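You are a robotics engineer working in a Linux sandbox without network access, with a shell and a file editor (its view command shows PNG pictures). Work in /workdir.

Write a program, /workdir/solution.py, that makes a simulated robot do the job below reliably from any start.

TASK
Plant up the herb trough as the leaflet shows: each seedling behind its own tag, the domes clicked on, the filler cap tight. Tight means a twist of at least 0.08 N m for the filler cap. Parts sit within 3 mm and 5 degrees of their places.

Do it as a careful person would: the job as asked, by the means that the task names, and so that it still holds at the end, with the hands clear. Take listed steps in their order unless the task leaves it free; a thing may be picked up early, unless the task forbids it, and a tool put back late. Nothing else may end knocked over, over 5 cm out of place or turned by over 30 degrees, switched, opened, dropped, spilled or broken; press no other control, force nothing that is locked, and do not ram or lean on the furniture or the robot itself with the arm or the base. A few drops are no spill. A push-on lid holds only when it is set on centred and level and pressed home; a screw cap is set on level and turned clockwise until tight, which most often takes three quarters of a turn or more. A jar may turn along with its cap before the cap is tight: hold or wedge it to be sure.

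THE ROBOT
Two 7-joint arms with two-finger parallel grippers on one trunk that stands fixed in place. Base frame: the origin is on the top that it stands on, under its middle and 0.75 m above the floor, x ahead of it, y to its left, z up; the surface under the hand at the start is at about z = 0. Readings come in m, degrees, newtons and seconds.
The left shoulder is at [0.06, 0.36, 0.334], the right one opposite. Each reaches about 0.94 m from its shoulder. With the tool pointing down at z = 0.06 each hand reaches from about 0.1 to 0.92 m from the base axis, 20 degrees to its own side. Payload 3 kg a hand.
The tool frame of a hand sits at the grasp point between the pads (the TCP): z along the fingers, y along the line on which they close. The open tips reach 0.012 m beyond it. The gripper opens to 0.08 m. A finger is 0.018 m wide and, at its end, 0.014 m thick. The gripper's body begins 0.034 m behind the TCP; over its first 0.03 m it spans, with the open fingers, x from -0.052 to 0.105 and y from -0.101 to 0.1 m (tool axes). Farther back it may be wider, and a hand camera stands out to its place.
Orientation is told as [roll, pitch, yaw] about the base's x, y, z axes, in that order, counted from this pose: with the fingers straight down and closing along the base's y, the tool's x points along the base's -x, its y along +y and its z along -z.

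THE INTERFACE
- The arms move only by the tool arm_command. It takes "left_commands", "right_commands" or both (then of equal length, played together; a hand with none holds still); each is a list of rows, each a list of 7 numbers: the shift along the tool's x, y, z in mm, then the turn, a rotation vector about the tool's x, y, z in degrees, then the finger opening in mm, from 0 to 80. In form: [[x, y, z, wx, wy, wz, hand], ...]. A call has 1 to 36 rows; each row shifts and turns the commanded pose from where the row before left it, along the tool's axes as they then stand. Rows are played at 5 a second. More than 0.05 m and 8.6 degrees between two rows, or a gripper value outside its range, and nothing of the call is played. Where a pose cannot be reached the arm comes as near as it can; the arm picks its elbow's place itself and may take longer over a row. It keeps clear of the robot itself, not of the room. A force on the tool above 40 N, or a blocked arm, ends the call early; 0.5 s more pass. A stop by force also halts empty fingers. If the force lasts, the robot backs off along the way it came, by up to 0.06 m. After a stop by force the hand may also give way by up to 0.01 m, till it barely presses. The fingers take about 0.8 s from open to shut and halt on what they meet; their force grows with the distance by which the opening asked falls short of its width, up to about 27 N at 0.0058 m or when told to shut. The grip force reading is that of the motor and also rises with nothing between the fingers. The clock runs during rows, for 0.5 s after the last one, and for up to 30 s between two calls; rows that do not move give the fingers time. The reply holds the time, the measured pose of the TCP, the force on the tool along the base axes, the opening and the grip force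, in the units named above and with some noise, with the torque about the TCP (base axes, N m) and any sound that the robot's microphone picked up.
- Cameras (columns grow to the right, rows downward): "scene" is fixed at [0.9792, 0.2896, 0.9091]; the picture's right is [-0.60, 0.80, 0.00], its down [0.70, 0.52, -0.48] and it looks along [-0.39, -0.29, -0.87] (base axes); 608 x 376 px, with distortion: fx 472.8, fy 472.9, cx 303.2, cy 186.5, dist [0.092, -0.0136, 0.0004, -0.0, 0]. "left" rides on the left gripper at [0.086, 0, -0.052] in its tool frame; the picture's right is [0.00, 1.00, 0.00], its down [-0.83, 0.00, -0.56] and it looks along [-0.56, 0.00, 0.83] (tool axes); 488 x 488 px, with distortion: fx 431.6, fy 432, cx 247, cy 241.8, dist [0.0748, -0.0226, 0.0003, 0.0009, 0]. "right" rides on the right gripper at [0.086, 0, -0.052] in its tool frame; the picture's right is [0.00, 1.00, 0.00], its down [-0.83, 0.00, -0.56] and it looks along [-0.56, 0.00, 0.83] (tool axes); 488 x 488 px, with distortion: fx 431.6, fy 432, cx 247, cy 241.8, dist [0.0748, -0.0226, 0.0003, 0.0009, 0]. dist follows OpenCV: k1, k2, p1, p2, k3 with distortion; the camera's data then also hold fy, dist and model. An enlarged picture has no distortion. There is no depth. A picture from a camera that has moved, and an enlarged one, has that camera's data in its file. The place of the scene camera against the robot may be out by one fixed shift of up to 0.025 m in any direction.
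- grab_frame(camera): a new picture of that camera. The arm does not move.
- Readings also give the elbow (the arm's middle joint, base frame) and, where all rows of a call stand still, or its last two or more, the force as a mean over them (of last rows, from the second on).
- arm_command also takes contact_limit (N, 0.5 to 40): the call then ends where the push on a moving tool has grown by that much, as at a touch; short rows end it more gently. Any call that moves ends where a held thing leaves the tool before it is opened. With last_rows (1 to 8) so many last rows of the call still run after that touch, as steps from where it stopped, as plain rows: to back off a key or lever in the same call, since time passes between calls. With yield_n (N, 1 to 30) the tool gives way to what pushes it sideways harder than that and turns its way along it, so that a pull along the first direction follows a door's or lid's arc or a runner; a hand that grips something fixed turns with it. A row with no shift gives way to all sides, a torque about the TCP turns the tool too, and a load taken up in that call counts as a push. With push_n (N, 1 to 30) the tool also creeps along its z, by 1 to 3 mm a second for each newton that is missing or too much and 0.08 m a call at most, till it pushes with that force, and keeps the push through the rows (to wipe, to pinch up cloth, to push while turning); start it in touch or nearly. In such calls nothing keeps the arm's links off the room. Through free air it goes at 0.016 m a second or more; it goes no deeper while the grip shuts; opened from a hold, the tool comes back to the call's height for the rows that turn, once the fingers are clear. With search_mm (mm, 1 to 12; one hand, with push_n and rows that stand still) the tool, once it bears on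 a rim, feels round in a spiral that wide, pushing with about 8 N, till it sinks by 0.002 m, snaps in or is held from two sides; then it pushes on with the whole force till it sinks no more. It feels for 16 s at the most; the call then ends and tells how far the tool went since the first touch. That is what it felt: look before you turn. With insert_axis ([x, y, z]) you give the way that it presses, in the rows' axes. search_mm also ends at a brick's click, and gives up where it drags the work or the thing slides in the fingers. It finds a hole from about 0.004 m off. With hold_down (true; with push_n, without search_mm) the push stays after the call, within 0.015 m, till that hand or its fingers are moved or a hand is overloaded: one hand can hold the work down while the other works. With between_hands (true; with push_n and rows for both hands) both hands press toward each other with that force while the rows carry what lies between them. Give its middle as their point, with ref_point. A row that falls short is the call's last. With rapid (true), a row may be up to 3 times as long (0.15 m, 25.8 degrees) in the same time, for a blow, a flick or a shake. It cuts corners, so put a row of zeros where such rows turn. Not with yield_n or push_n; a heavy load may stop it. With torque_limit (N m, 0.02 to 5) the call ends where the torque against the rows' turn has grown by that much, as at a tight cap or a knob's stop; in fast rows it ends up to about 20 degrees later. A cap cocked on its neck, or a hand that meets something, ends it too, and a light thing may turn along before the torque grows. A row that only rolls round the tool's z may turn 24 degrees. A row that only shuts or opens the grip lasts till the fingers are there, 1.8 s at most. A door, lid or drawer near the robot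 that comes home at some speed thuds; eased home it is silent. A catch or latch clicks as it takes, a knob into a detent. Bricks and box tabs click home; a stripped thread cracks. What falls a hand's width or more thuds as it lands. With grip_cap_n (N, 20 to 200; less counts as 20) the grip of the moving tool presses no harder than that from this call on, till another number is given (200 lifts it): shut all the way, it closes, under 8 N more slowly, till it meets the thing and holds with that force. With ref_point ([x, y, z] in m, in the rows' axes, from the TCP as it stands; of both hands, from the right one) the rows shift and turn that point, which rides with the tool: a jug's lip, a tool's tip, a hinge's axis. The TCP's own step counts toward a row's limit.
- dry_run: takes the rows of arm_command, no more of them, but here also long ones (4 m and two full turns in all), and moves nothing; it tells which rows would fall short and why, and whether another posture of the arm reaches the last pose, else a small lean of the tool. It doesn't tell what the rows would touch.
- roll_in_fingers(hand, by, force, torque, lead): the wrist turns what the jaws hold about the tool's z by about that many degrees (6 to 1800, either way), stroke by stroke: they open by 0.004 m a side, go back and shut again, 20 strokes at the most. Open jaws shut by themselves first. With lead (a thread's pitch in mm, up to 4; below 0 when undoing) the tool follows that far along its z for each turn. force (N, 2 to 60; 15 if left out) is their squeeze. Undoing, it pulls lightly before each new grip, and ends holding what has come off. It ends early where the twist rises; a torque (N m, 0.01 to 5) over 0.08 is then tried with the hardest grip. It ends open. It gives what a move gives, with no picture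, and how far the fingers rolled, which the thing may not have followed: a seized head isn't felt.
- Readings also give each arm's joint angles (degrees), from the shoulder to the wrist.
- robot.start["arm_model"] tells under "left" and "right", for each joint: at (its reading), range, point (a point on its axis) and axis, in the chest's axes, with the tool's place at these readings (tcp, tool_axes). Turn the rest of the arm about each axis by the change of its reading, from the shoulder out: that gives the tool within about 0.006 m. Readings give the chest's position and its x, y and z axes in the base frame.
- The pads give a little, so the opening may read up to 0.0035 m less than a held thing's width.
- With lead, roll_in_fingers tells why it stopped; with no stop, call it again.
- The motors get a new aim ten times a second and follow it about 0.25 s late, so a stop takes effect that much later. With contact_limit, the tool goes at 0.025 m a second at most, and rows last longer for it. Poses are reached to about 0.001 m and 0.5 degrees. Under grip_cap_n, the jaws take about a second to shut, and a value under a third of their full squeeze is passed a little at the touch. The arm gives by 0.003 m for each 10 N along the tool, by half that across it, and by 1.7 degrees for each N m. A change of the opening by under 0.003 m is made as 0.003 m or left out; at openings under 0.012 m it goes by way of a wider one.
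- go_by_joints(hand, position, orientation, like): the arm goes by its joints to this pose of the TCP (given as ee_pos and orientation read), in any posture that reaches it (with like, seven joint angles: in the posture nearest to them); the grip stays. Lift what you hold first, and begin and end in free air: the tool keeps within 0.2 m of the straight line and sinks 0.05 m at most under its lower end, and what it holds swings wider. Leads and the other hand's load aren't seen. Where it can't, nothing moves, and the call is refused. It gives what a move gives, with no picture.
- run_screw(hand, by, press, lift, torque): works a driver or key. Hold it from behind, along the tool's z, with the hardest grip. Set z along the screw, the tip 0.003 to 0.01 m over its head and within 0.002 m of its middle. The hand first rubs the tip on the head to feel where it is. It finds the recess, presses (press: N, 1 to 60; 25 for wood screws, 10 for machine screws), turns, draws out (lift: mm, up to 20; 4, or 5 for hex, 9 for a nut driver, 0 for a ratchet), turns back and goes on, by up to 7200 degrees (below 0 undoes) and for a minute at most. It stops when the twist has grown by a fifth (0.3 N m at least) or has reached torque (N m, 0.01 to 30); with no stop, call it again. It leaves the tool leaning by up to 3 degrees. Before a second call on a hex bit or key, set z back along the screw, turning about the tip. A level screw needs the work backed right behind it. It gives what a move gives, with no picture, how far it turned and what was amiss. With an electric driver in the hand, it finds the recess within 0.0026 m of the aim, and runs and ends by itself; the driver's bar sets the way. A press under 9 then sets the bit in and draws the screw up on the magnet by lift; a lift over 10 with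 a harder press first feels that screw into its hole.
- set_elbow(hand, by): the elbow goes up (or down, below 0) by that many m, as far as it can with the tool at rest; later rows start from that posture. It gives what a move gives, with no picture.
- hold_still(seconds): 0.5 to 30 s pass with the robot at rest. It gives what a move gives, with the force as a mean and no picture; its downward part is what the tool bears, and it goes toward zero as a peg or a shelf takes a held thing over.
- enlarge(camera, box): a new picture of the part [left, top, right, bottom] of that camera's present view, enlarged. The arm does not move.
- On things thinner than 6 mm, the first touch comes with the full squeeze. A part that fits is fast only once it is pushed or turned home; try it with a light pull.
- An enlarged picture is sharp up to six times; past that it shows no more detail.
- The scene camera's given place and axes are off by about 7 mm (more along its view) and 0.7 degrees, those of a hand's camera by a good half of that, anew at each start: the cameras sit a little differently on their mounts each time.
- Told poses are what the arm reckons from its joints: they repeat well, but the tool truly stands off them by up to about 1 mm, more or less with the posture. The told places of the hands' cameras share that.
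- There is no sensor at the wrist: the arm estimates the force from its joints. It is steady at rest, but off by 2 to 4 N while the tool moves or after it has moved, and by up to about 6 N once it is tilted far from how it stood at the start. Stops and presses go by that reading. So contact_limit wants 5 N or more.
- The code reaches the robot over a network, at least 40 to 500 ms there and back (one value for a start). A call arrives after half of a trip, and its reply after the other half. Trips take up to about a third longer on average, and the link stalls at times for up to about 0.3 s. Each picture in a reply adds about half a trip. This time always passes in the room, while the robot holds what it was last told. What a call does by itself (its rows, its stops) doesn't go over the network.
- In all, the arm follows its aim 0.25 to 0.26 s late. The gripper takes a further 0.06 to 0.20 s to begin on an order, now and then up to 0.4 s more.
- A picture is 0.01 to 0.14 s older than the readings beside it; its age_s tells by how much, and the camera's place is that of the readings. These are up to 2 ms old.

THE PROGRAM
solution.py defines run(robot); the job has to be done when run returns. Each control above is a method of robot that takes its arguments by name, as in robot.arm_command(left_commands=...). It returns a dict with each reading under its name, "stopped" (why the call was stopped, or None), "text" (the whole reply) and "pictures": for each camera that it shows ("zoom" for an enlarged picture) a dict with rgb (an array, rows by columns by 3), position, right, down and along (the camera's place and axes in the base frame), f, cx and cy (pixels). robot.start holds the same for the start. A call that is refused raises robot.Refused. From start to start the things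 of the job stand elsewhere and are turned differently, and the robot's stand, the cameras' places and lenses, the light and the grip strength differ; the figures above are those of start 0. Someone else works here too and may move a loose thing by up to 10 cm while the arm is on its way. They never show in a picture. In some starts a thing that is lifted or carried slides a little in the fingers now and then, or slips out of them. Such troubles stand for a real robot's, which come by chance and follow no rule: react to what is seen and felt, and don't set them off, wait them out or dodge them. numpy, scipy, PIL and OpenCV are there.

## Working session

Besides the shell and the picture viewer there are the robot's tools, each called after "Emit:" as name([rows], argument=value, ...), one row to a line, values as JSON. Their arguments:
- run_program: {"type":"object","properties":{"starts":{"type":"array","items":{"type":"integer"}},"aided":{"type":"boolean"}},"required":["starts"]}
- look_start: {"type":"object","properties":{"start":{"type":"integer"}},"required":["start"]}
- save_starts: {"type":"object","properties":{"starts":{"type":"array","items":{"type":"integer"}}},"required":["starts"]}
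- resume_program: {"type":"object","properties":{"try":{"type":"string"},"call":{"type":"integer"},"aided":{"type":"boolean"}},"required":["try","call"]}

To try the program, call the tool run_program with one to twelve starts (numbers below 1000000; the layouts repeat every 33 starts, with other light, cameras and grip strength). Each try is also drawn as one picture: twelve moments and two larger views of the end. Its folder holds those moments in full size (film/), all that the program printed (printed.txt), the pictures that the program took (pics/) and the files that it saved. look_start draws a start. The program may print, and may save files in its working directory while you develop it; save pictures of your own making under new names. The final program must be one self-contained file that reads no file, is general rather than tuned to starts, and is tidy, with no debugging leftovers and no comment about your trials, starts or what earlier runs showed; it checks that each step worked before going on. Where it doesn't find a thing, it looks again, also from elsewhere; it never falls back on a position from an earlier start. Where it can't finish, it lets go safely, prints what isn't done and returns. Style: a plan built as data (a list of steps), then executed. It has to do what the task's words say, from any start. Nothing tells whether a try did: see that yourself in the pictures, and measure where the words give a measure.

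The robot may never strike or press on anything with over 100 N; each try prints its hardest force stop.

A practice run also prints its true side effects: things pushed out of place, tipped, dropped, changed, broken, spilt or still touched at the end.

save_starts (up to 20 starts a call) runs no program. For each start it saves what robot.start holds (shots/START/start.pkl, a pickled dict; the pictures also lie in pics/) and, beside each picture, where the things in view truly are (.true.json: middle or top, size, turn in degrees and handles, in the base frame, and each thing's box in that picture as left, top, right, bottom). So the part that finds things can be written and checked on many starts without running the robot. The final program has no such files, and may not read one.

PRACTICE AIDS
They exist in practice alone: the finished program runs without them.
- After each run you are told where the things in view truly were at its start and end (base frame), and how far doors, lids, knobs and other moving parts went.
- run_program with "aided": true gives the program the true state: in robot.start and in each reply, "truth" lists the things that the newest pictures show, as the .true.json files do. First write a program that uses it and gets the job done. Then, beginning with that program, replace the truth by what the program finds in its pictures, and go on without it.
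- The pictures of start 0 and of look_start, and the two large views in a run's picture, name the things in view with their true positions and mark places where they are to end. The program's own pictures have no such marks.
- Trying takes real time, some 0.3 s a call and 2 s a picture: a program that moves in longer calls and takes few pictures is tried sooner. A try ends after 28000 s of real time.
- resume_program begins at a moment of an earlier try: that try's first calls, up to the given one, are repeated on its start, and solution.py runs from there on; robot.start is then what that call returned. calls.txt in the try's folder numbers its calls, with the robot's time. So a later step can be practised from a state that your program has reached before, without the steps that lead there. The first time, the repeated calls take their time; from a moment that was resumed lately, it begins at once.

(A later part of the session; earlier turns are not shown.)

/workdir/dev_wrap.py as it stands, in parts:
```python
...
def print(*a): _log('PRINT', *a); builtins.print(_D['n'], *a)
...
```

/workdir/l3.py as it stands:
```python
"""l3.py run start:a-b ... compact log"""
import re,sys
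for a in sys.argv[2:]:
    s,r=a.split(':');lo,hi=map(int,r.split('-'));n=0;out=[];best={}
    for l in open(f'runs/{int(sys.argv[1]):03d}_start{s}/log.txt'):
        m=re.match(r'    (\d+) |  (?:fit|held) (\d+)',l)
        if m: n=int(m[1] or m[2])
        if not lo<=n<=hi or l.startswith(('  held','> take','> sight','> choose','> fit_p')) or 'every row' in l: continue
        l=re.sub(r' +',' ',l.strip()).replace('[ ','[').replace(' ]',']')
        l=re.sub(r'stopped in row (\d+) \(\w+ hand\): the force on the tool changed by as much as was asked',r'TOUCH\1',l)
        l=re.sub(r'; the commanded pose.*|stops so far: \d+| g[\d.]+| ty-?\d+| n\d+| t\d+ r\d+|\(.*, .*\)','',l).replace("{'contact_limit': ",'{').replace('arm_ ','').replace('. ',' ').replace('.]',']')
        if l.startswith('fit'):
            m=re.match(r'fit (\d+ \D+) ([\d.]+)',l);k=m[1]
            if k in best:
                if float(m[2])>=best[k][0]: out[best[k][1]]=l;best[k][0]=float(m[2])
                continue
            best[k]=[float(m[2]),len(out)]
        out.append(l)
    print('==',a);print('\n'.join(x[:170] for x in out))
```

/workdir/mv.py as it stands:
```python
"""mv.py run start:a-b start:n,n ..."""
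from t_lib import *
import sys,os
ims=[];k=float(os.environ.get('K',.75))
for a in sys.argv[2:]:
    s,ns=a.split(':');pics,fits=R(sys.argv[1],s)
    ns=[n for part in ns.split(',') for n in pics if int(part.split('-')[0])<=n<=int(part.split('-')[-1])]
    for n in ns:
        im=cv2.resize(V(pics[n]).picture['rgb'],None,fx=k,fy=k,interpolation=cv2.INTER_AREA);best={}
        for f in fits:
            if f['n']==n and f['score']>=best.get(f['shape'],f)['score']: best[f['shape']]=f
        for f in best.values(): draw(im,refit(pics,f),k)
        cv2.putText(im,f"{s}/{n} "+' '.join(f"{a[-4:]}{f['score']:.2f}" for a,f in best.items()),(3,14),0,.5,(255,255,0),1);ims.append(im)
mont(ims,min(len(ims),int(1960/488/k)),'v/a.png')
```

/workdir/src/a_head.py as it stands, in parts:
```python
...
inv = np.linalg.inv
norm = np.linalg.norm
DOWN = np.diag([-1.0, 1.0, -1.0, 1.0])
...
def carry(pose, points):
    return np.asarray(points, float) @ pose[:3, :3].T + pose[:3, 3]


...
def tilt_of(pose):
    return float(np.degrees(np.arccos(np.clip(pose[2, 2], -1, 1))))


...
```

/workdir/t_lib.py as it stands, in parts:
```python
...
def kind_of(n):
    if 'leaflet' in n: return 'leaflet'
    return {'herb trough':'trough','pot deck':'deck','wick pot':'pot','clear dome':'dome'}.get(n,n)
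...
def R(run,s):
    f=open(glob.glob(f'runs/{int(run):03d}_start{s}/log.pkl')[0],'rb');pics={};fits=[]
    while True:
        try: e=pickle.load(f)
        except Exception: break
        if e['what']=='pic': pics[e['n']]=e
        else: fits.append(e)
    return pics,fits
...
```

```bash
cd /workdir && cp -r src src_032; grep -n "^> \(pick\|hand_over\|make_room\|set_down\)" runs/032_start{0,4,5,9,11,14,18,22,28}/log.txt | grep -i "dome\|hand\|set_down" | grep -v "at71.5 lean0" | sed 's/runs.032_//;s/.log.txt:[0-9]*:>//' | cut -c1-60 | tr '\n' ';'; echo; python l3.py 32 4:352-398
```

```text
start0 pick right dome at22 lean90 t756 r1222;start0 hand_over right t774 r1241;start4 pick left dome at22 lean90 t801 r1298;start4 hand_over left t820 r1318;start4 set_down right t893 r1440;start5 pick left dome at22 lean90 t862 r1334;start5 hand_over left t879 r1353;start9 pick left dome at22 lean90 t903 r1344;start9 hand_over left t921 r1363;start11 set_down left t854 r1340;start11 pick left dome at22 lean90 t1063 r1608;start11 hand_over left t1080 r1625;start14 pick left dome at22 lean105 t875 r1356;start14 hand_over left t894 r1376;start18 pick right dome at22 lean90 t783 r1247;start18 hand_over right t802 r1268;start22 pick right dome at22 lean90 t880 r1305;start22 hand_over right t904 r1329;start22 pick left dome at22 lean90 t973 r1445;start22 hand_over left t992 r1463;start28 pick right dome at22 lean90 t676 r1118;start28 hand_over right t694 r1137;start28 set_down left t762 r1253;start28 pick left dome at22 lean90 t873 r1396;start28 hand_over left t888 r1413;
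== 4:352-398
> pick left dome at22 lean90
353 l 22 [455.8 196 94.7] [0.1 1 -77.5] F [1.2 -1.7 0.9] w69.9
fit 354 dome 0.86 1.00 [450.8 227.9 31.1] y-78.8 l[86.6 17] d [-0 -0.1 -0.4] ERR [0.8 1.2 -1.7] tt90
355 l 2 [457.2 199 95.8] [0.2 -1.5 -79.4] F [1 -1.9 0.4] w69.9
356 l 9 {8} [456.6 198.4 60.1] [0.1 -1.5 -78.8] F [0.8 0.3 2.1] w69.9
fit 357 dome 0.78 0.83 [450.7 228.5 33.3] y-81.0 l[89.6 14.2] d [0.2 0.1 0.3] ERR [-0.8 1.5 -1.2] tt90
358 l 6 {8} [455.3 196.6 37.6] [0.1 0.4 -80.5] F [1.7 0.2 1.2] w69.9
359 l 3 [455.8 196.6 37.7] [-0.1 0.6 -80.8] F [1.6 -0.1 1.3] w52.4
360 l 6 {30} [455.6 196.9 60.4] [0 0.6 -80.8] F [1.1 -0.8 0.1] w52.4
361 l 3 [455.4 196.4 83.3] [-0.1 0.6 -80.8] F [1.1 -2.1 -0.2] w52.4
fit 362 dome 0.66 0.57 [450.5 228.2 84.8] y-80.9 l[97.4 15.8] d [0.3 -0.5 1.1] ERR [0.1 1.7 -0.5] tt90
> hand_over left
363 l 14 [520.3 179.3 250.2] [-0.1 -44.9 -89.9] F [1.8 -0.5 0.4] w52.2
fit 364 dome 0.79 0.61 [520 198.9 221.8] y-90.0 l[44.5 0.1] d [-0.5 -0.1 0.2] ERR [0.1 -1.1 -1.5] tt45
365 r 25 [520.4 49.3 374.4] [44.4 0.1 0.4] F [-0.9 -0.1 0.4] w33.8
366 r 6 [521.3 102.7 319.8] [44.6 -0.2 0] F [-0.3 -1.7 1] w33.8
fit 367 dome 0.83 0.88 [519.9 200.5 223.8] y-0.1 l[45.1 0] d [-0.1 1.6 1.9] ERR [-0.1 0.1 0.1] tt45
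368 r 8 {8} [520.2 124.4 300.2] [45.6 -0.2 -0.2] F [-0.1 -0.3 -1.1] w33.8
fit 369 dome 0.91 0.88 [521.3 200.9 222.6] y-0.3 l[44.7 -0.4] d [1.6 0.1 -1.5] ERR [1.1 0.7 -0.9] tt45
370 r 7 {8} [521.4 142.2 281.8] [44.8 -0.8 -0.6] F [-0.2 -1.3 1.5] w33.8
371 r 3 [521.4 142.1 282] [44.7 -0.6 -0.7] F [0.8 -1.4 2] w12.4
372 l 3 [520.2 179.3 249.9] [-0.1 -44.9 -90] F [2.2 -0.2 0.9] w69.9
373 l 5 [520.2 243.5 314.4] [-0.1 -45 -90] F [1.1 -1.6 0.2] w69.9
fit 374 dome 0.66 0.57 [518 200.8 222.1] y0.7 l[44.4 2.1] d [1.7 -0.4 -0] ERR [0.4 0.8 -1.3] tt45
375 l 30 [399.8 557.9 361.5] [0.2 0.4 0.1] F [1.9 -0.4 1.1] w69.9
> set_in right dome
377 r 30 [507.3 5.1 223.7] [0 0.1 87.5] F [0 0.1 -0.8] w12.4
fit 378 dome 0.91 0.56 [507.3 5.7 140.4] y87.5 l[1.5 0.1] d [0.2 1.3 0.6] ERR [0.3 2.7 -1.1] tt2
fit 378 deck 1.00 0.17 [513.6 -45.3 60.8] y88.0 l[-0.1 0.2] d [0.1 0 0.4] ERR [0.6 0.8 0.8] tt0
fit 378 pot 1.00 0.52 [507.2 3.8 22.1] y87.9 l[-0.1 0] d [0.1 -0.4 -0] ERR [0.2 -0.2 0.6] tt0
379 r 2 [507.5 4.5 205] [-0.1 1.4 88.4] F [0.2 0.2 0.7] w12.4
fit 380 dome 0.89 0.57 [507.5 3.2 122.3] y88.4 l[0.1 -0] d [0.1 -0.3 0.2] ERR [-0.5 2.1 -0.2] tt3
fit 380 deck 1.00 0.14 [513.5 -45.3 61.1] y88.0 l[-0.1 0.2] d [-0.1 -0 0.3] ERR [0.5 0.7 1.1] tt0
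fit 380 pot 0.96 0.38 [507.2 3.9 22.4] y87.9 l[0 0] d [0.1 0.1 -0] ERR [0.2 -0.2 0.9] tt0
381 r 11 {7} [507.5 5.1 162.5] [0 1.5 87.8] F [-1.2 -0.2 -0.9] w12.4
382 r 18 {6} [507.6 6.3 158.5] [-0.1 1.5 87.8] F [-0.1 -0.3 -0.5] w12.4 TOUCH8
PRINT dome: the dome did not go down into its seat
383 r 5 [507.3 4.9 220.9] [0 1.5 87.8] F [-0.2 -1.6 -2.3] w12.4
> set_in right dome
384 r 4 [507.7 5.3 224.1] [-0.1 1.4 87.8] F [-1.6 -1.3 -2.3] w12.4
fit 385 dome 0.89 0.57 [507.9 3.7 141.4] y87.9 l[0.1 -0.1] d [0.1 -0.2 0.1] ERR [-0.2 2.6 -0.1] tt4
fit 385 deck 0.99 0.17 [513.8 -45.3 61.3] y88.0 l[-0 0.2] d [0.3 -0 0.2] ERR [0.8 0.7 1.3] tt0
fit 385 pot 0.99 0.47 [507.5 4.1 22.6] y88.0 l[0.1 -0] d [0 0.3 -0] ERR [0.5 0.1 1.1] tt0
386 r 2 [507.2 6.2 205.7] [-0.1 1.4 87.8] F [-0.2 -0.4 -0.8] w12.4
fit 387 dome 0.87 0.57 [507.5 4.8 122.9] y87.9 l[0.2 -0.2] d [0.2 -0.1 0.2] ERR [0.3 2.6 -0.6] tt4
fit 387 deck 1.00 0.14 [513.6 -45.5 61.3] y88.0 l[-0 0.1] d [-0.2 -0.2 -0] ERR [0.7 0.5 1.3] tt0
fit 387 pot 0.96 0.41 [507.3 4.2 22.6] y88.0 l[0.1 -0] d [0 0.3 -0] ERR [0.3 0.2 1.1] tt0
388 r 11 {7} [507.4 5.9 161.2] [-0.1 1.5 87.8] F [0.5 0.1 -0.5] w12.4
389 r 16 {6} [507.5 6.7 158.4] [0.6 1.4 87.9] F [-0.3 0.1 -0.7] w12.4 TOUCH8
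PRINT dome: the dome did not go down into its seat
390 r 5 [507.3 6.2 220.8] [0.6 1.4 87.9] F [0.6 -0.5 -1.7] w12.4
> set_in right dome
391 r 4 [507.4 6.2 224.1] [0.3 1.8 87.8] F [0 -0.5 -1.7] w12.4
fit 392 dome 0.85 0.57 [507.3 4 141.9] y87.9 l[-0.2 0] d [0.1 -0.2 0.1] ERR [0.3 2.1 0.4] tt5
fit 392 deck 1.00 0.17 [513.6 -45.5 61.5] y88.0 l[-0 0.1] d [-0 0 0.1] ERR [0.7 0.5 1.5] tt0
fit 392 pot 0.98 0.47 [507.4 4.5 22.7] y88.0 l[0.2 -0] d [-0 0.2 -0] ERR [0.4 0.4 1.2] tt0
393 r 2 [507.2 6.1 206] [0.4 1.9 87.8] F [-0.5 0 -1.5] w12.4
fit 394 dome 0.85 0.57 [506.7 3.4 123.5] y87.9 l[-0.3 0.1] d [0.1 -0.1 0.1] ERR [-0.2 1.6 0] tt5
fit 394 deck 0.99 0.14 [513.5 -45.5 61.4] y88.0 l[-0 0.1] d [-0.1 -0.1 -0.1] ERR [0.5 0.5 1.4] tt0
fit 394 pot 0.97 0.39 [507.2 4.1 22.6] y88.0 l[0.2 -0] d [-0 -0.3 -0] ERR [0.2 -0 1.1] tt0
395 r 12 {7} [507.8 6.2 160.6] [0.4 1.9 87.9] F [-1.9 -0.3 0.5] w12.4
396 r 16 {6} [508 6.7 158.8] [0.4 1.9 87.9] F [-0.7 0.5 0.2] w12.4 TOUCH7
PRINT dome: the dome did not go down into its seat
> recover
397 r 4 [508.1 6 208.3] [0.4 1.9 87.9] F [0.1 -0.8 -1.2] w12.4
fit 398 dome 0.87 0.57 [508 3.4 126.2] y87.9 l[-0.2 0.1] d [0.1 -0 0.1] ERR [-0 2.5 -0.3] tt5
> set_down right
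```

```bash
cd /workdir && python l3.py 32 11:352-372 11:403-450 | grep -v "^fit [0-9]* deck\|^> set_in"
```

```text
== 11:352-372
352 l 21 [527.5 347.6 139.3] [-0.8 0.1 -58.3] F [0.2 -0.1 -0.6] w34.4
fit 353 dome 0.98 1.00 [526.6 347.7 6] y-56.4 l[-0.1 -0] d [-0 0 0.1] ERR [-0.5 1.7 0.5] tt0
354 l 7 {8} [526.4 347.6 112.5] [-0.4 0 -58.3] F [1.5 0.8 0.7] w34.4
fit 355 dome 0.95 1.00 [526.6 347.8 6.4] y-61.4 l[-0.3 -0.2] d [0 -0 0.1] ERR [-0.5 2 0.9] tt0
356 l 6 {8} [526.7 347.6 89.8] [-0.4 0 -58.4] F [-0.3 1 1.3] w34.4
357 l 3 [526.7 347.6 89.9] [-0.4 -0.1 -58.4] F [0 0.6 1.4] w12.9
358 l 6 {30} [526.4 347.4 112.5] [-0.4 -0.1 -58.3] F [0.7 0.5 0.1] w12.9
359 l 3 [526.1 347.3 135.4] [-0.4 -0.1 -58.3] F [1.4 1.5 0.5] w12.9
fit 360 dome 1.00 0.59 [525.8 347.4 51.4] y-58.4 l[-0.1 -0] d [0.2 0.2 -0.5] ERR [-1.2 1.5 0.9] tt0
361 l 29 [501.7 -92.7 225.8] [-0.4 0.1 -98.4] F [1.2 1.1 0.3] w12.9
fit 362 dome 0.84 0.58 [500.9 -97.3 141.8] y-98.4 l[-4 0.7] d [-0.1 0.2 -0.2] ERR [0.4 -0.4 1.2] tt0
fit 362 pot 1.00 0.50 [502.1 -93.1 22.8] y81.5 l[-0.2 0] d [-0.2 -0.5 -0] ERR [0.1 0 1.3] tt0
363 l 2 [502.4 -93.5 207.3] [-0.4 0.1 -98.4] F [0.9 1.4 1] w12.9
fit 364 dome 0.90 0.57 [500.9 -99 123.2] y-98.4 l[-4.3 0.9] d [-0.2 -0.2 -0.3] ERR [0.5 -0.9 0.6] tt0
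fit 364 pot 0.99 0.51 [502.2 -93.3 22.7] y81.5 l[-0.2 0] d [0 -0 -0] ERR [0.2 -0.2 1.2] tt0
365 l 2 [502.3 -93.7 205.5] [0.4 4.1 -98.4] F [0.8 1.1 2.4] w12.9
fit 366 dome 0.82 0.57 [503.1 -93.3 121.3] y-98.5 l[-0.5 -0.4] d [-0.1 0.1 0.1] ERR [-0.2 -0.9 0.8] tt4
fit 366 pot 0.97 0.40 [502.1 -93.3 22.5] y81.5 l[-0.2 -0] d [0 -0.1 -0] ERR [0.1 -0.2 1] tt0
367 l 2 [502 -93.8 206.8] [-0.4 4.6 -98.5] F [1 1.6 1.1] w12.9
fit 368 dome 0.82 0.57 [501.3 -92.7 122.9] y-98.4 l[0.1 0.3] d [-0 -0 0.1] ERR [-0.5 -0.8 0.4] tt5
fit 368 pot 0.96 0.39 [502 -93.2 22.6] y81.6 l[-0.3 -0] d [-0 0.1 -0] ERR [-0 -0.1 1.1] tt0
369 l 11 {7} [501.9 -93.3 163.4] [0.2 4.4 -98.4] F [1.3 0.5 0.6] w12.9
370 l 17 {6} [502.7 -94.2 160.9] [0.3 4.4 -98.4] F [1.2 0.6 2] w12.9 TOUCH7
PRINT dome: the dome did not go down into its seat
371 l 5 [501.8 -93.1 223.1] [0.3 4.4 -98.4] F [0.8 0.8 -0.5] w12.9
372 l 4 [502 -94.2 225.7] [0.3 4.4 -98.4] F [0.5 0.9 -0.5] w12.9
== 11:403-450
403 l 21 [527.5 347.3 138.4] [-0.2 0.1 -57.8] F [1.3 1.7 0.6] w34.4
fit 404 dome 0.98 1.00 [526.7 348.1 6.1] y-58.4 l[-0.1 -0] d [-0 0 0.1] ERR [-0.3 1.2 0.6] tt0
405 l 7 {8} [526.5 348.9 113.4] [-0.3 0.1 -57.8] F [0.5 1.1 0.8] w34.4
fit 406 dome 0.96 1.00 [526.7 348.3 6.4] y-60.7 l[-0.2 -0.2] d [0 0 0.1] ERR [-0.5 1.5 0.9] tt0
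407 l 6 {8} [526.7 348.5 89.9] [-0.2 0.1 -57.9] F [0.1 1.3 0.8] w34.4
408 l 3 [526.5 348.4 89.5] [-0.3 0.1 -57.9] F [0.1 1.3 0.1] w12.9
409 l 6 {30} [526.6 348.8 111.9] [-0.3 0.1 -57.8] F [1.6 0.8 0.6] w12.9
410 l 3 [526.6 348.6 134.6] [-0.3 0.1 -57.8] F [-0.1 2.2 0.6] w12.9
fit 411 dome 0.99 0.58 [526.1 348.2 51] y-57.9 l[-0.1 0.2] d [-0.2 0 -0.6] ERR [-0.8 1.3 0.5] tt0
412 l 29 [503.4 -93.9 226.3] [0.3 -0.4 -99] F [-0.1 1.6 0.2] w12.6
fit 413 dome 0.90 0.62 [503 -99.6 136.8] y-99.0 l[-4.5 0.2] d [0.2 0.2 -0] ERR [0.1 -0.3 0.2] tt1
fit 413 pot 1.00 0.56 [502.1 -93.6 22.2] y81.5 l[-0.4 -0.1] d [0.1 -0.1 -0] ERR [0 0.6 0.7] tt0
414 l 2 [502.7 -95.1 212.1] [0.2 4.4 -98.5] F [-0.3 1.2 0.5] w12.6
fit 415 dome 0.86 0.62 [503.5 -93.4 122.5] y-98.6 l[0.2 -0.6] d [0.3 -0 0.1] ERR [0.1 -0.6 0.9] tt4
fit 415 pot 0.95 0.39 [502.3 -93.8 22.4] y81.6 l[-0.5 -0.1] d [0 0.1 -0] ERR [0.3 0.4 0.8] tt0
416 l 2 [501.7 -93.8 211.6] [-0.1 3.7 -98.5] F [0.8 0.8 0.1] w12.6
fit 417 dome 0.83 0.62 [501.8 -93.5 122.2] y-98.6 l[-0.7 -0.2] d [-0 -0.1 0.1] ERR [0.7 -1.1 0.7] tt4
fit 417 pot 0.95 0.40 [502.3 -93.6 22.3] y81.5 l[-0.5 -0.1] d [-0 -0.1 -0] ERR [0.3 0.6 0.8] tt0
418 l 11 {7} [502.2 -94.3 169] [-0.3 4.2 -98.6] F [0 1.8 1.2] w12.6
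419 l 17 {6} [502.4 -94.3 166.1] [-0.3 4.2 -98.6] F [0.6 1.3 2.1] w12.6 TOUCH7
PRINT dome: the dome did not go down into its seat
420 l 5 [502.1 -94.3 228.3] [-0.3 4.2 -98.6] F [1.1 1.6 -1.1] w12.6
421 l 4 [502.8 -93.8 232.5] [-0.3 4.2 -98.6] F [0.7 1.9 0.1] w12.6
fit 422 dome 0.91 0.63 [502.7 -92.7 142.9] y-98.6 l[-0.1 -0.1] d [0 0 0.1] ERR [0.6 -0.7 0.4] tt4
fit 422 pot 0.95 0.48 [502.3 -93.8 22.2] y81.5 l[-0.5 -0.1] d [-0 -0.2 -0] ERR [0.3 0.4 0.7] tt0
423 l 3 [502.6 -95.4 211.2] [-0.3 4.2 -98.6] F [0.9 0.9 1.6] w12.6
fit 424 dome 0.84 0.63 [502.5 -94.4 122] y-98.6 l[-0.1 -0.1] d [0 -0 0.1] ERR [0.4 -0.3 0.4] tt4
fit 424 pot 0.97 0.41 [502.3 -93.9 22.3] y81.5 l[-0.6 -0.1] d [0 0.1 -0] ERR [0.2 0.4 0.8] tt0
425 l 2 [502.4 -94.4 211.3] [-0.3 4.2 -98.6] F [1.1 0.4 0.7] w12.6
fit 426 dome 0.85 0.62 [502.2 -93.5 121.7] y-98.6 l[-0.2 -0.1] d [-0 -0 0] ERR [0.1 -0.4 1.2] tt4
fit 426 pot 0.94 0.39 [502.2 -94 22.3] y81.5 l[-0.6 -0.1] d [-0 -0.1 -0] ERR [0.2 0.3 0.8] tt0
427 l 11 {7} [502.3 -94.3 169.4] [-0.3 4.2 -98.6] F [0.4 0 1.8] w12.6
428 l 18 {6} [502.5 -94.5 166] [-0.3 4.2 -98.6] F [0.7 0.8 1.3] w12.6 TOUCH8
PRINT dome: the dome did not go down into its seat
429 l 5 [502.2 -94.7 228] [-0.3 4.2 -98.6] F [1 0.8 0.5] w12.6
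430 l 4 [502.2 -94.4 232.3] [-0.3 4.2 -98.6] F [0.8 0.2 0.4] w12.6
fit 431 dome 0.92 0.62 [502.5 -93.6 143] y-98.6 l[-0.3 -0.1] d [0 -0.1 0] ERR [0.4 -0.4 0.5] tt4
fit 431 pot 0.97 0.47 [502.6 -93.9 22.2] y81.5 l[-0.6 -0.1] d [0.1 0.2 -0] ERR [0.5 0.4 0.7] tt0
432 l 3 [502.8 -95 211.1] [-0.3 4.2 -98.6] F [0.7 1.1 1.2] w12.6
fit 433 dome 0.83 0.62 [502.8 -94.1 121.6] y-98.6 l[-0.5 -0.1] d [0 -0.1 0.1] ERR [0.7 -0.8 1.1] tt4
fit 433 pot 0.94 0.40 [502.7 -94 22.2] y81.5 l[-0.7 -0.1] d [-0 -0.2 -0] ERR [0.6 0.3 0.7] tt0
434 l 11 {7} [501.8 -94.7 194.5] [-0.4 4.2 -98.6] F [0.3 0.4 1.1] w0.0 stopped in row 5 (left hand): the held thing left the tool
PRINT dome: the dome did not go down into its seat
> recover
435 l 4 [501.1 -95 244.9] [-0.3 4.2 -98.6] F [0.7 1 0.1] w0.0
fit 436 dome 0.30 0.70 [501.9 -88.3 147.3] y-98.6 l[3.4 -0.6] d [-0.4 -0.4 0.7] ERR [-0.5 3.2 82.7] tt0
437 l 27 [400.9 557.9 360] [0 0.1 0] F [1.3 0.5 1.3] w0.0
438 r 22 [548.1 -51 249.6] [0 34.2 32.1] F [-1.8 -0.2 1.4] w79.9
SAVE c439
440 r 4 [537 -72.5 243.3] [-0.1 34.3 31.1] F [-0.3 1 1.1] w79.9
scene dome [501.4 -94.1 5.2] y-98.6 l[-0.4 -0.2]
442 r 8 [438 -131.8 323.2] [-0.1 14.2 31.4] F [-1.9 0.7 0.9] w79.9
444 r 9 [537.1 -72.5 408.1] [0 34.2 31] F [-0.7 0.1 1.3] w79.9
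446 r 5 [536.6 -120.4 409.4] [0 34.4 26.4] F [-0.8 0.3 1.2] w79.9
448 r 12 [431.4 -325.1 408.2] [0.1 34.5 5.4] F [-0.8 0.2 1.3] w79.9
450 r 10 [561 -457.1 409.8] [0.2 34.5 -11.1] F [0.3 1.1 2] w79.9
```

```bash
cd /workdir && K=1 python mv.py 32 4:378,394 11:362-368,415-418
```

```text
(no output)
```

View /workdir/v/a.png

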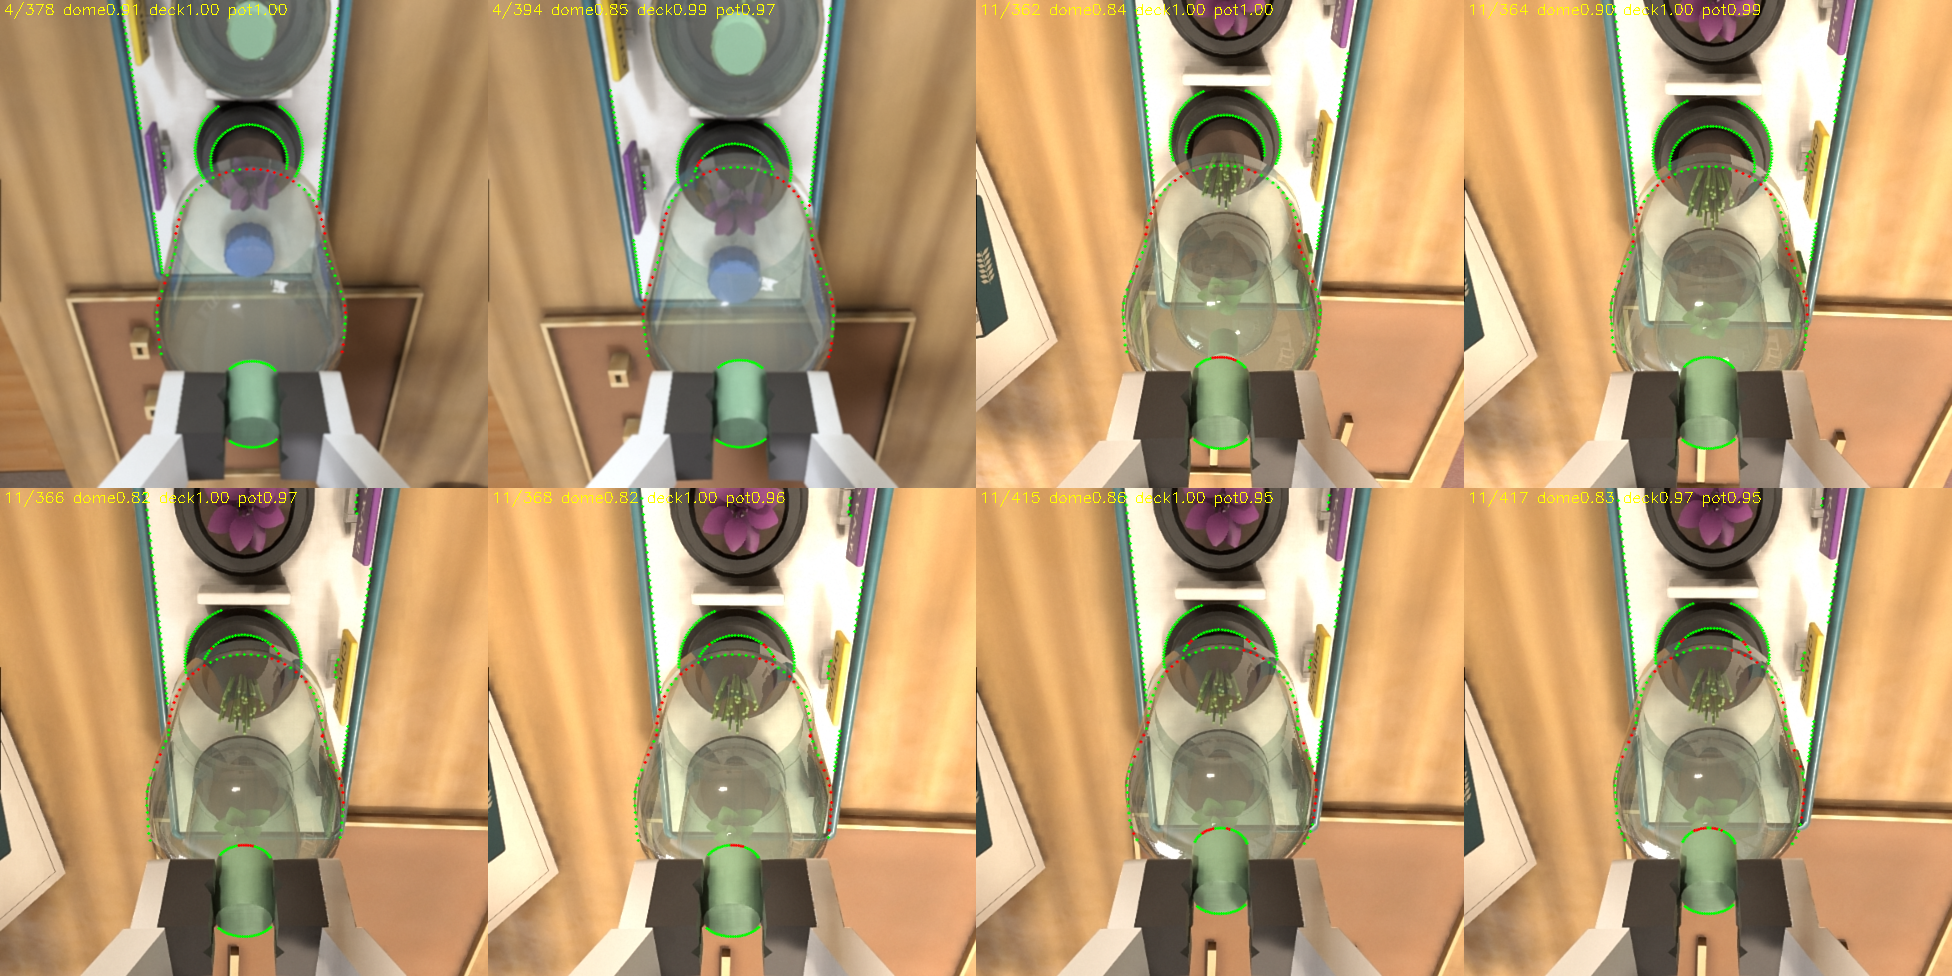

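```bash
cd /workdir && cat > t_sl.py <<'EOF'
from t_lib import *
import re
for d in sorted(glob.glob('runs/0[23][0-9]_start*')):
    run,s=re.findall(r'\d+',d)
    if int(run) not in (20,21,22,23,24,25,32): continue
    try: pics,_=R(run,s)
    except Exception: continue
    prev=None;out=[]
    for n,e in pics.items():
        h=[t for t in e.get('things',[]) if t[3]=='held']
        if not h: prev=None;continue
        nm=h[0][0];q=[t for t in e['truth'] if kind_of(t['name'])==nm]
        if not q: continue
        t=min(q,key=lambda t:norm(np.array(t['centre'])*1000-e['pose'][:3,3]))
        c=carry(inv(e['pose']),np.array(t['centre'])*1000)
        if prev and prev[0]==(nm,e['side']) and 2.5<norm(c-prev[1])<40 and n-prev[2]<=2 and e['width']<55 and abs(e['width']-prev[3])<5: out.append(f"{n} {nm[-5:]} {(c-prev[1]).round(0)} t{t['tilt']}/{tilt_of(e['pose']@DOWN):.0f}")
        prev=((nm,e['side']),c,n,e['width'])
    if out: print(run,s,'; '.join(out))
EOF
python t_sl.py | sed 's/\. / /g;s/\.\]/]/g;s/  */ /g' | cut -c1-400
```

```text
021 5 349 dome [1 0 6] t1/1
025 10 46 deck [-1 0 4] t4/0; 123 pot [-0 -0 5] t0/1
025 14 376 dome [ 0 -0 3] t0/0
032 11 413 dome [-1 -0 6] t1/1
032 14 398 dome [ 2 3 -34] t51/52
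032 22 362 dome [ 3 0 -34] t44/43
032 4 364 dome [ 3 -0 -0] t45/45; 369 dome [ -1 -3 -29] t45/46
032 5 391 dome [ 1 -2 -34] t45/44
032 9 391 dome [ 1 3 -32] t46/45
```

```bash
cd /workdir && python l3.py 32 14:317-346 28:357-366 28:388-407 22:181-189| grep -v "^fit [0-9]* deck\|^> set_in"; grep "force on the tool\|blocked" runs/032_start14/log.txt | grep -v "as much as" | cut -c1-250
```

```text
== 14:317-346
fit 317 dome 0.87 0.59 [474.8 103.6 49.4] y93.6 l[-0.1 -0.3] d [0.3 0.2 -0.4] ERR [-0.4 -1.3 -1.1] tt0
318 r 23 [493.4 -210.4 224.7] [0.2 0.5 41.6] F [-1.7 -0.3 -1.9] w13.0
fit 319 dome 0.89 0.58 [496.2 -207.3 141.2] y41.6 l[2 -1.9] d [-1.4 -1.2 -0.1] ERR [-0.2 1.2 -0.3] tt0
fit 319 pot 1.00 0.58 [494.2 -209.7 21.3] y86.6 l[0.1 -0.1] d [0.3 0.4 -0] ERR [-0.8 0.2 -0.2] tt0
320 r 3 [494.3 -211 205.2] [0.2 0.5 41.7] F [-1.1 -0.9 -0.4] w13.0
fit 321 dome 0.93 0.58 [497.6 -208.2 121.5] y41.7 l[2 -2.2] d [-1.1 -1.1 -0.2] ERR [0.1 0.4 -1.1] tt0
fit 321 pot 0.98 0.56 [494.5 -210 21.2] y86.6 l[0.1 -0.1] d [0 0 -0] ERR [-0.5 -0 -0.3] tt0
322 r 2 [494.7 -209.9 205.4] [0.3 3.5 41.7] F [-0.3 -0.4 -1.8] w13.0
fit 323 dome 0.95 0.58 [494.4 -209.9 121.4] y41.6 l[0 0.2] d [-0.1 -0.1 0.1] ERR [0.5 0.1 -1.1] tt3
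fit 323 pot 0.98 0.48 [494.5 -209.9 21.1] y86.5 l[0.1 -0.1] d [0 0.1 -0] ERR [-0.6 0.1 -0.4] tt0
324 r 11 {7} [494.3 -209.8 161.5] [0.3 3.5 41.6] F [-1.6 -0.3 -0.2] w13.0
325 r 18 {6} [494.5 -209.5 158.2] [0.3 3.5 41.6] F [-1.5 -0.1 0.2] w13.0 TOUCH7
PRINT dome: the dome did not go down into its seat
326 r 5 [494.1 -210.1 220.4] [0.3 3.5 41.7] F [-1 -1.5 -2.3] w13.0
327 r 4 [495.7 -210.1 224.4] [0.3 3.5 41.7] F [-2.2 -1 -2.6] w13.0
fit 328 dome 0.94 0.58 [494.7 -210.2 140.5] y41.6 l[0.1 0.3] d [-0.1 0 0] ERR [-0.1 0.7 -1] tt3
fit 328 pot 0.98 0.56 [494.2 -209.9 21] y86.6 l[0.1 -0.1] d [0.1 0.1 -0] ERR [-0.8 0 -0.5] tt0
329 r 3 [494.1 -209.8 204] [0.3 3.5 41.6] F [-1.4 -0.8 -0.1] w13.0
fit 330 dome 0.91 0.58 [493.7 -210.1 120.4] y41.6 l[0 0.2] d [0 -0.1 0] ERR [-0.2 -0.1 -1.1] tt3
fit 330 pot 0.98 0.47 [494.4 -209.8 21] y86.6 l[0.2 -0.1] d [0 0 -0] ERR [-0.6 0.1 -0.5] tt0
331 r 11 {7} [495.1 -210.4 161] [0.3 3.5 41.6] F [-1 -1 -0.3] w13.0
332 r 17 {6} [496.3 -209.3 148.6] [0.3 3.5 41.6] F [-1.1 -1.2 1.6] w13.0 TOUCH17
333 r 8 {'push_n': 30, 'yield_n': 2} [493.6 -211 144.9] [0.2 2.4 41.3] F [-0.6 -1.3 28.9] w13.0 heard: snap
334 r 2 [491.9 -211.3 145.1] [0 2.7 41.2] F [0.5 -0.5 5.4] w13.0
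335 r 3 [491.8 -211.3 145.2] [0 2.7 41.3] F [-1.7 -1.1 -0.3] w30.0
336 r 4 [491 -212.3 202.4] [0.2 3.4 41.3] F [-0.9 -1.1 -3] w30.0
> check_seated right dome dome
fit 337 dome 0.76 1.00 [493 -210.1 63.5] y86.2 l[1.4 -1.5] d [0.1 -0.1 -0.1] ERR [-1.1 -0.2 0] tt0
STEP 12 dome call 337
SAVE c337
338 r 17 [399.3 -557.3 361] [-0.1 -0.1 0] F [-1 -0.3 -1.4] w30.0
339 l 18 [515.6 174.9 245.2] [-0.3 34.1 -22] F [0.5 -0.9 -1.9] w79.9
341 l 18 [401 558.8 359.7] [0.2 0.3 -0.5] F [1 -1.6 -1.4] w79.9
> pick right dome at71.5 lean0
344 r 31 [474 189.7 142.9] [-0.2 0 71.6] F [-0.9 -1.3 -1.1] w34.0
fit 345 dome 0.02 1.00 [474 203.8 5.2] y71.5 l[-0 -0] d [-0.5 0.2 -0.1] ERR [-17 -71.2 12.7] tt90
PRINT dome: the dome is not where it was
> recover
346 r 3 [473.6 190 193.1] [-0.2 0 71.6] F [-1.6 -0.6 -1.7] w34.0
== 28:357-366
357 r 5 [520.6 115.1 312.4] [0.2 -45.5 89.7] F [-0.4 2.7 -0.6] w69.6
fit 358 dome 0.67 0.58 [516.2 161.2 224.7] y-1.3 l[-43.5 4] d [-0.8 0 0.7] ERR [-0.1 0.7 0.7] tt44
359 r 30 [400.9 -557.9 362.8] [0 0.1 0] F [0.5 1 -1] w69.6
361 l 28 [530.7 -42.4 227] [0 0 -78.4] F [1.2 0.4 0.7] w12.6
fit 362 dome 0.91 0.57 [531.2 -42.8 144.1] y-78.4 l[-0.1 -0.1] d [-0.1 0.1 0.5] ERR [1.1 -2.7 0.6] tt4
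fit 362 pot 0.99 0.54 [530.6 -43 23] y86.7 l[0 0] d [0.1 -0.3 -0] ERR [-0.4 -0.1 1.5] tt0
363 l 3 [531 -42.6 206.5] [0 0 -78.4] F [1.2 0.5 1.8] w12.6
fit 364 dome 0.89 0.57 [530.8 -43 123.7] y-78.4 l[-0.2 -0] d [-0.3 0 0.1] ERR [0.8 -2.8 0.2] tt4
fit 364 pot 0.99 0.44 [530.4 -43.2 23] y86.7 l[-0 0] d [0 0.1 -0] ERR [-0.6 -0.2 1.5] tt0
365 l 12 {7} [530.9 -43.2 162.2] [0 0 -78.4] F [1.2 0.6 0.8] w12.6
366 l 17 {6} [531.3 -43.6 158.9] [0 0 -78.4] F [0.6 1.1 0.5] w12.6 TOUCH8
PRINT dome: the dome did not go down into its seat
== 28:388-407
fit 388 dome 0.91 0.58 [530.5 -42.9 126.3] y-78.4 l[-0.2 0.3] d [-0 -0 0] ERR [-0.3 -0.8 0.8] tt4
> set_down left
389 l 25 [500.6 280 123.7] [0.9 0.4 -0.2] F [1.2 1.6 1] w13.1
fit 390 dome 0.74 0.59 [494.3 280.6 42.3] y-0.1 l[0.4 3.5] d [0.5 0.4 -2.7] ERR [-1.2 0.3 1.7] tt4
391 l 3 [501.8 280.7 96.9] [0.4 -2.8 -0.1] F [1.2 0.2 1.2] w13.1
fit 392 dome 0.96 0.59 [500.1 280.8 15.2] y-0.0 l[0.1 0.3] d [-0.1 0.2 0.1] ERR [-1.7 -0.3 1.7] tt1
393 l 2 [501.3 278.9 96.8] [0.4 -3.5 -0.1] F [1 0 1.3] w13.1
394 l 17 {6} [500.6 280.2 88.7] [0.7 -3.2 -0.1] F [1.3 1 2.2] w13.1 TOUCH13
395 l 3 [500.6 280.2 88.7] [0.7 -3.2 -0.1] F [1.3 1 2] w30.1
396 l 4 [500 279.7 168.6] [0.7 -3.2 -0.1] F [1.7 1.4 1.1] w30.1
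397 l 16 [400.5 558.5 359] [-0.2 -0.2 0] F [1.2 -0.1 1.6] w30.1
398 r 24 [572.8 0.5 249.2] [0.1 34.2 35.1] F [1 -1 1] w79.6
SAVE c399
400 r 24 [399.7 -557.6 360.2] [0.2 0.2 0] F [0.2 -0.6 -0.1] w79.6
401 l 15 [541.3 272.8 243.1] [0.4 34.5 -9.9] F [0.4 1.9 1.4] w80.0
scene dome [501.3 280.3 3.2] y-0.4 l[-0 -0.4]
> pick left dome at71.5 lean0
405 l 23 [500.2 280 142.5] [0.5 0 -75.4] F [1.7 1.2 0.7] w34.0
fit 406 dome 0.14 1.00 [510 271.3 5.4] y-75.3 l[0 0] d [8.7 -9.1 0.4] ERR [-8 -63.7 -0.1] tt0
PRINT dome: the dome is not where it was
> recover
407 l 3 [499.7 280.5 192.2] [0.5 0 -75.4] F [1 0.4 0.8] w34.0
== 22:181-189
182 l 17 [399.7 557.4 359.3] [-0.1 0.1 -0.1] F [0.5 -0.5 -0.1] w80.1
> pick right chive seedling at28.5 lean0
185 r 36 [546.7 243.6 103.4] [0.1 0.2 -177.5] F [-2.3 -2.9 0.2] w47.6
186 r 4 [548.2 250 101.9] [0.1 0.2 -176.2] F [2.5 -3.4 0.2] w47.6
fit 187 basil seedling 0.98 1.00 [549.7 250.5 5.9] y-177.2 l[0.3 0.3] d [-0 0 0.1] ERR [0.9 0.3 -0.6] tt0
188 r 9 {8} [549.6 249.9 79.7] [0.2 -0.3 -176.2] F [1.6 -1.3 -0.2] w47.6 TOUCH8
PRINT chive seedling: the hand met something on its way to the chive seedling
> recover
189 r 3 [549.5 249.7 130.3] [0.1 -0.3 -176.2] F [1.7 -2 0.6] w47.6
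    373 arm_ r 2  [ 496.7 -141.5  145. ] [ 0.3 -0.9 71. ] F [-0.7 -1.1  0.3] w13.0 g32.3 stops so far: 1, the hardest at 40 N | stopped in row 2 (right hand): the force on the tool passed its limit at 40 N (the readings are from after the stop); the 
```

```bash
cd /workdir && python l3.py 32 14:370-375 | cut -c1-130; grep -h -A1 "heard: snap" runs/032_start{0,3,5,9,12}/log.txt | sed 's/  */ /g' | cut -c1-130 | grep -v "^--" | head -24
```

```text
== 14:370-375
370 r 11 {7} [498.6 -140.7 160.6] [0.1 0 71.1] F [-0.2 -1.3 -0.5] w13.0
371 r 18 {6} [498.4 -140.1 147.3] [0.3 -0.4 71.1] F [-1.6 -0.8 0.3] w13.0 TOUCH18
372 r 8 {'push_n': 30, 'yield_n': 2} [498.2 -140.8 145] [0.3 -1.1 71] F [-3.1 -3.4 30.6] w13.0 heard: snap
373 r 2 [496.7 -141.5 145] [0.3 -0.9 71] F [-0.7 -1.1 0.3] w13.0 , the hardest at 40 N | stopped in row 2 (right hand): the force 
374 r 3 [496.7 -141.5 145.1] [0.3 -0.9 71] F [-1.1 -1 -0.7] w30.0 , the hardest at 40 N
375 r 4 [496.7 -141.7 204.9] [0.3 -0.9 71] F [-0.5 -1.1 -0.6] w30.0 , the hardest at 40 N
> check_seated right dome dome
 330 arm_ l 8 {'push_n': 30, 'yield_n': 2} [ 503.9 -149.6 145.4] [ 0.4 0.4 -124.3] F [-0.5 1.1 29.2] w13.1 g27.4 heard: snap
 331 arm_ l 2 [ 503.7 -148.6 145.6] [ 0.4 0.4 -124.3] F [ 3.6 -2.9 13. ] w13.1 g27.2 
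 355 arm_ l 8 {'push_n': 30, 'yield_n': 2} [526.2 -83.3 145.5] [ 0.3 -1. -79.3] F [ 2.2 -1.5 28.6] w13.1 g27.1 heard: snap
 356 arm_ l 2 [525.1 -81.8 145.6] [ 0.1 -0.6 -79.3] F [ 2.8 -2.4 11.4] w13.1 g27.2 
 396 arm_ l 8 {'push_n': 30, 'yield_n': 2} [549.7 -19.2 145.4] [ -0.2 -0.2 -79.7] F [-1.4 1.1 30.5] w12.8 g26.8 heard: snap
 397 arm_ l 2 [548.8 -18.4 145.6] [ -0.1 -0.1 -79.8] F [ 4.7 -2.7 10.8] w12.8 g27.3 
 319 arm_ r 8 {'push_n': 30, 'yield_n': 2} [ 441.7 -134.9 145.6] [-0.7 -0.2 69.6] F [-1.9 0.1 28.9] w13.0 g34.0 heard: snap
 320 arm_ r 2 [ 439.3 -135.7 145.3] [-0.5 0.2 69.6] F [1.5 1.5 5.9] w13.0 g34.1 
 344 arm_ l 8 {'push_n': 30, 'yield_n': 2} [446.9 -67.2 145.6] [ 0.7 0.2 -95.7] F [-0.8 1.9 31.5] w13.0 g34.2 heard: snap
 345 arm_ l 2 [445.8 -66.2 145.6] [ 0.6 0.3 -95.6] F [ 3.9 -2.8 9.9] w13.0 g34.2 
 370 arm_ l 8 {'push_n': 30, 'yield_n': 2} [454.9 4.2 145.5] [ 0.2 -0.7 -80.7] F [-0.6 2.2 28. ] w13.0 g34.1 heard: snap
 371 arm_ l 2 [453.8 5.4 145.6] [ 0. -0.3 -80.7] F [ 4.1 -0.3 7.8] w13.0 g34.0 
 339 arm_ r 8 {'push_n': 30, 'yield_n': 2} [ 514.8 -182.3 145.7] [ 0.2 0.1 57.4] F [-2.6 -0.7 30.4] w12.8 g35.0 heard: snap
 340 arm_ r 2 [ 513.6 -182.5 145.6] [ 0.3 0.2 57.5] F [1.6 1.2 6.5] w12.8 g35.2 
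 366 arm_ l 8 {'push_n': 30, 'yield_n': 2} [ 536.1 -115.6 145.9] [ 0.9 -0.1 -122. ] F [-0.3 0.6 28.5] w13.0 g34.8 heard: snap
 367 arm_ l 2 [ 535.4 -114.6 145.9] [ 1. -0.1 -122. ] F [ 1.9 -1.1 10.5] w13.0 g34.8 
 405 arm_ r 8 {'push_n': 30, 'yield_n': 2} [558.4 -46.9 145.4] [ 0.1 -0.6 72.5] F [-0.8 -1.4 30.4] w12.5 g34.6 heard: snap
 406 arm_ r 2 [557.2 -48.1 145.3] [ 0.1 -0.1 72.5] F [ 2.2 0. 11. ] w12.5 g34.7 
 320 arm_ r 8 {'push_n': 30, 'yield_n': 2} [ 517.4 -114.6 145.9] [-0.2 -0.2 65.9] F [ 0.9 2.2 28.5] w12.9 g31.0 heard: snap
 321 arm_ r 2 [ 516.2 -115.3 145.8] [-0.2 0. 65.8] F [ 4.1 2.4 10.4] w12.9 g31.4 
 368 arm_ l 8 {'push_n': 30, 'yield_n': 2} [509.7 -46.3 145.7] [ -0.1 -0.6 -83.9] F [-2.2 1.7 31.3] w12.9 g31.4 heard: snap
 369 arm_ l 2 [509.1 -45.2 145.3] [ -0.1 -0.6 -83.9] F [ 1. -0.2 8. ] w12.9 g31.0 
 405 arm_ r 8 {'push_n': 30, 'yield_n': 2} [502.4 26.7 145.9] [-0.6 -0.2 80.5] F [ 1. 1. 28.5] w12.9 g31.5 heard: snap
 406 arm_ r 2 [501.3 25.4 146.1] [-0.6 0. 80.4] F [ 2.3 3.4 10. ] w12.9 g31.1 
```

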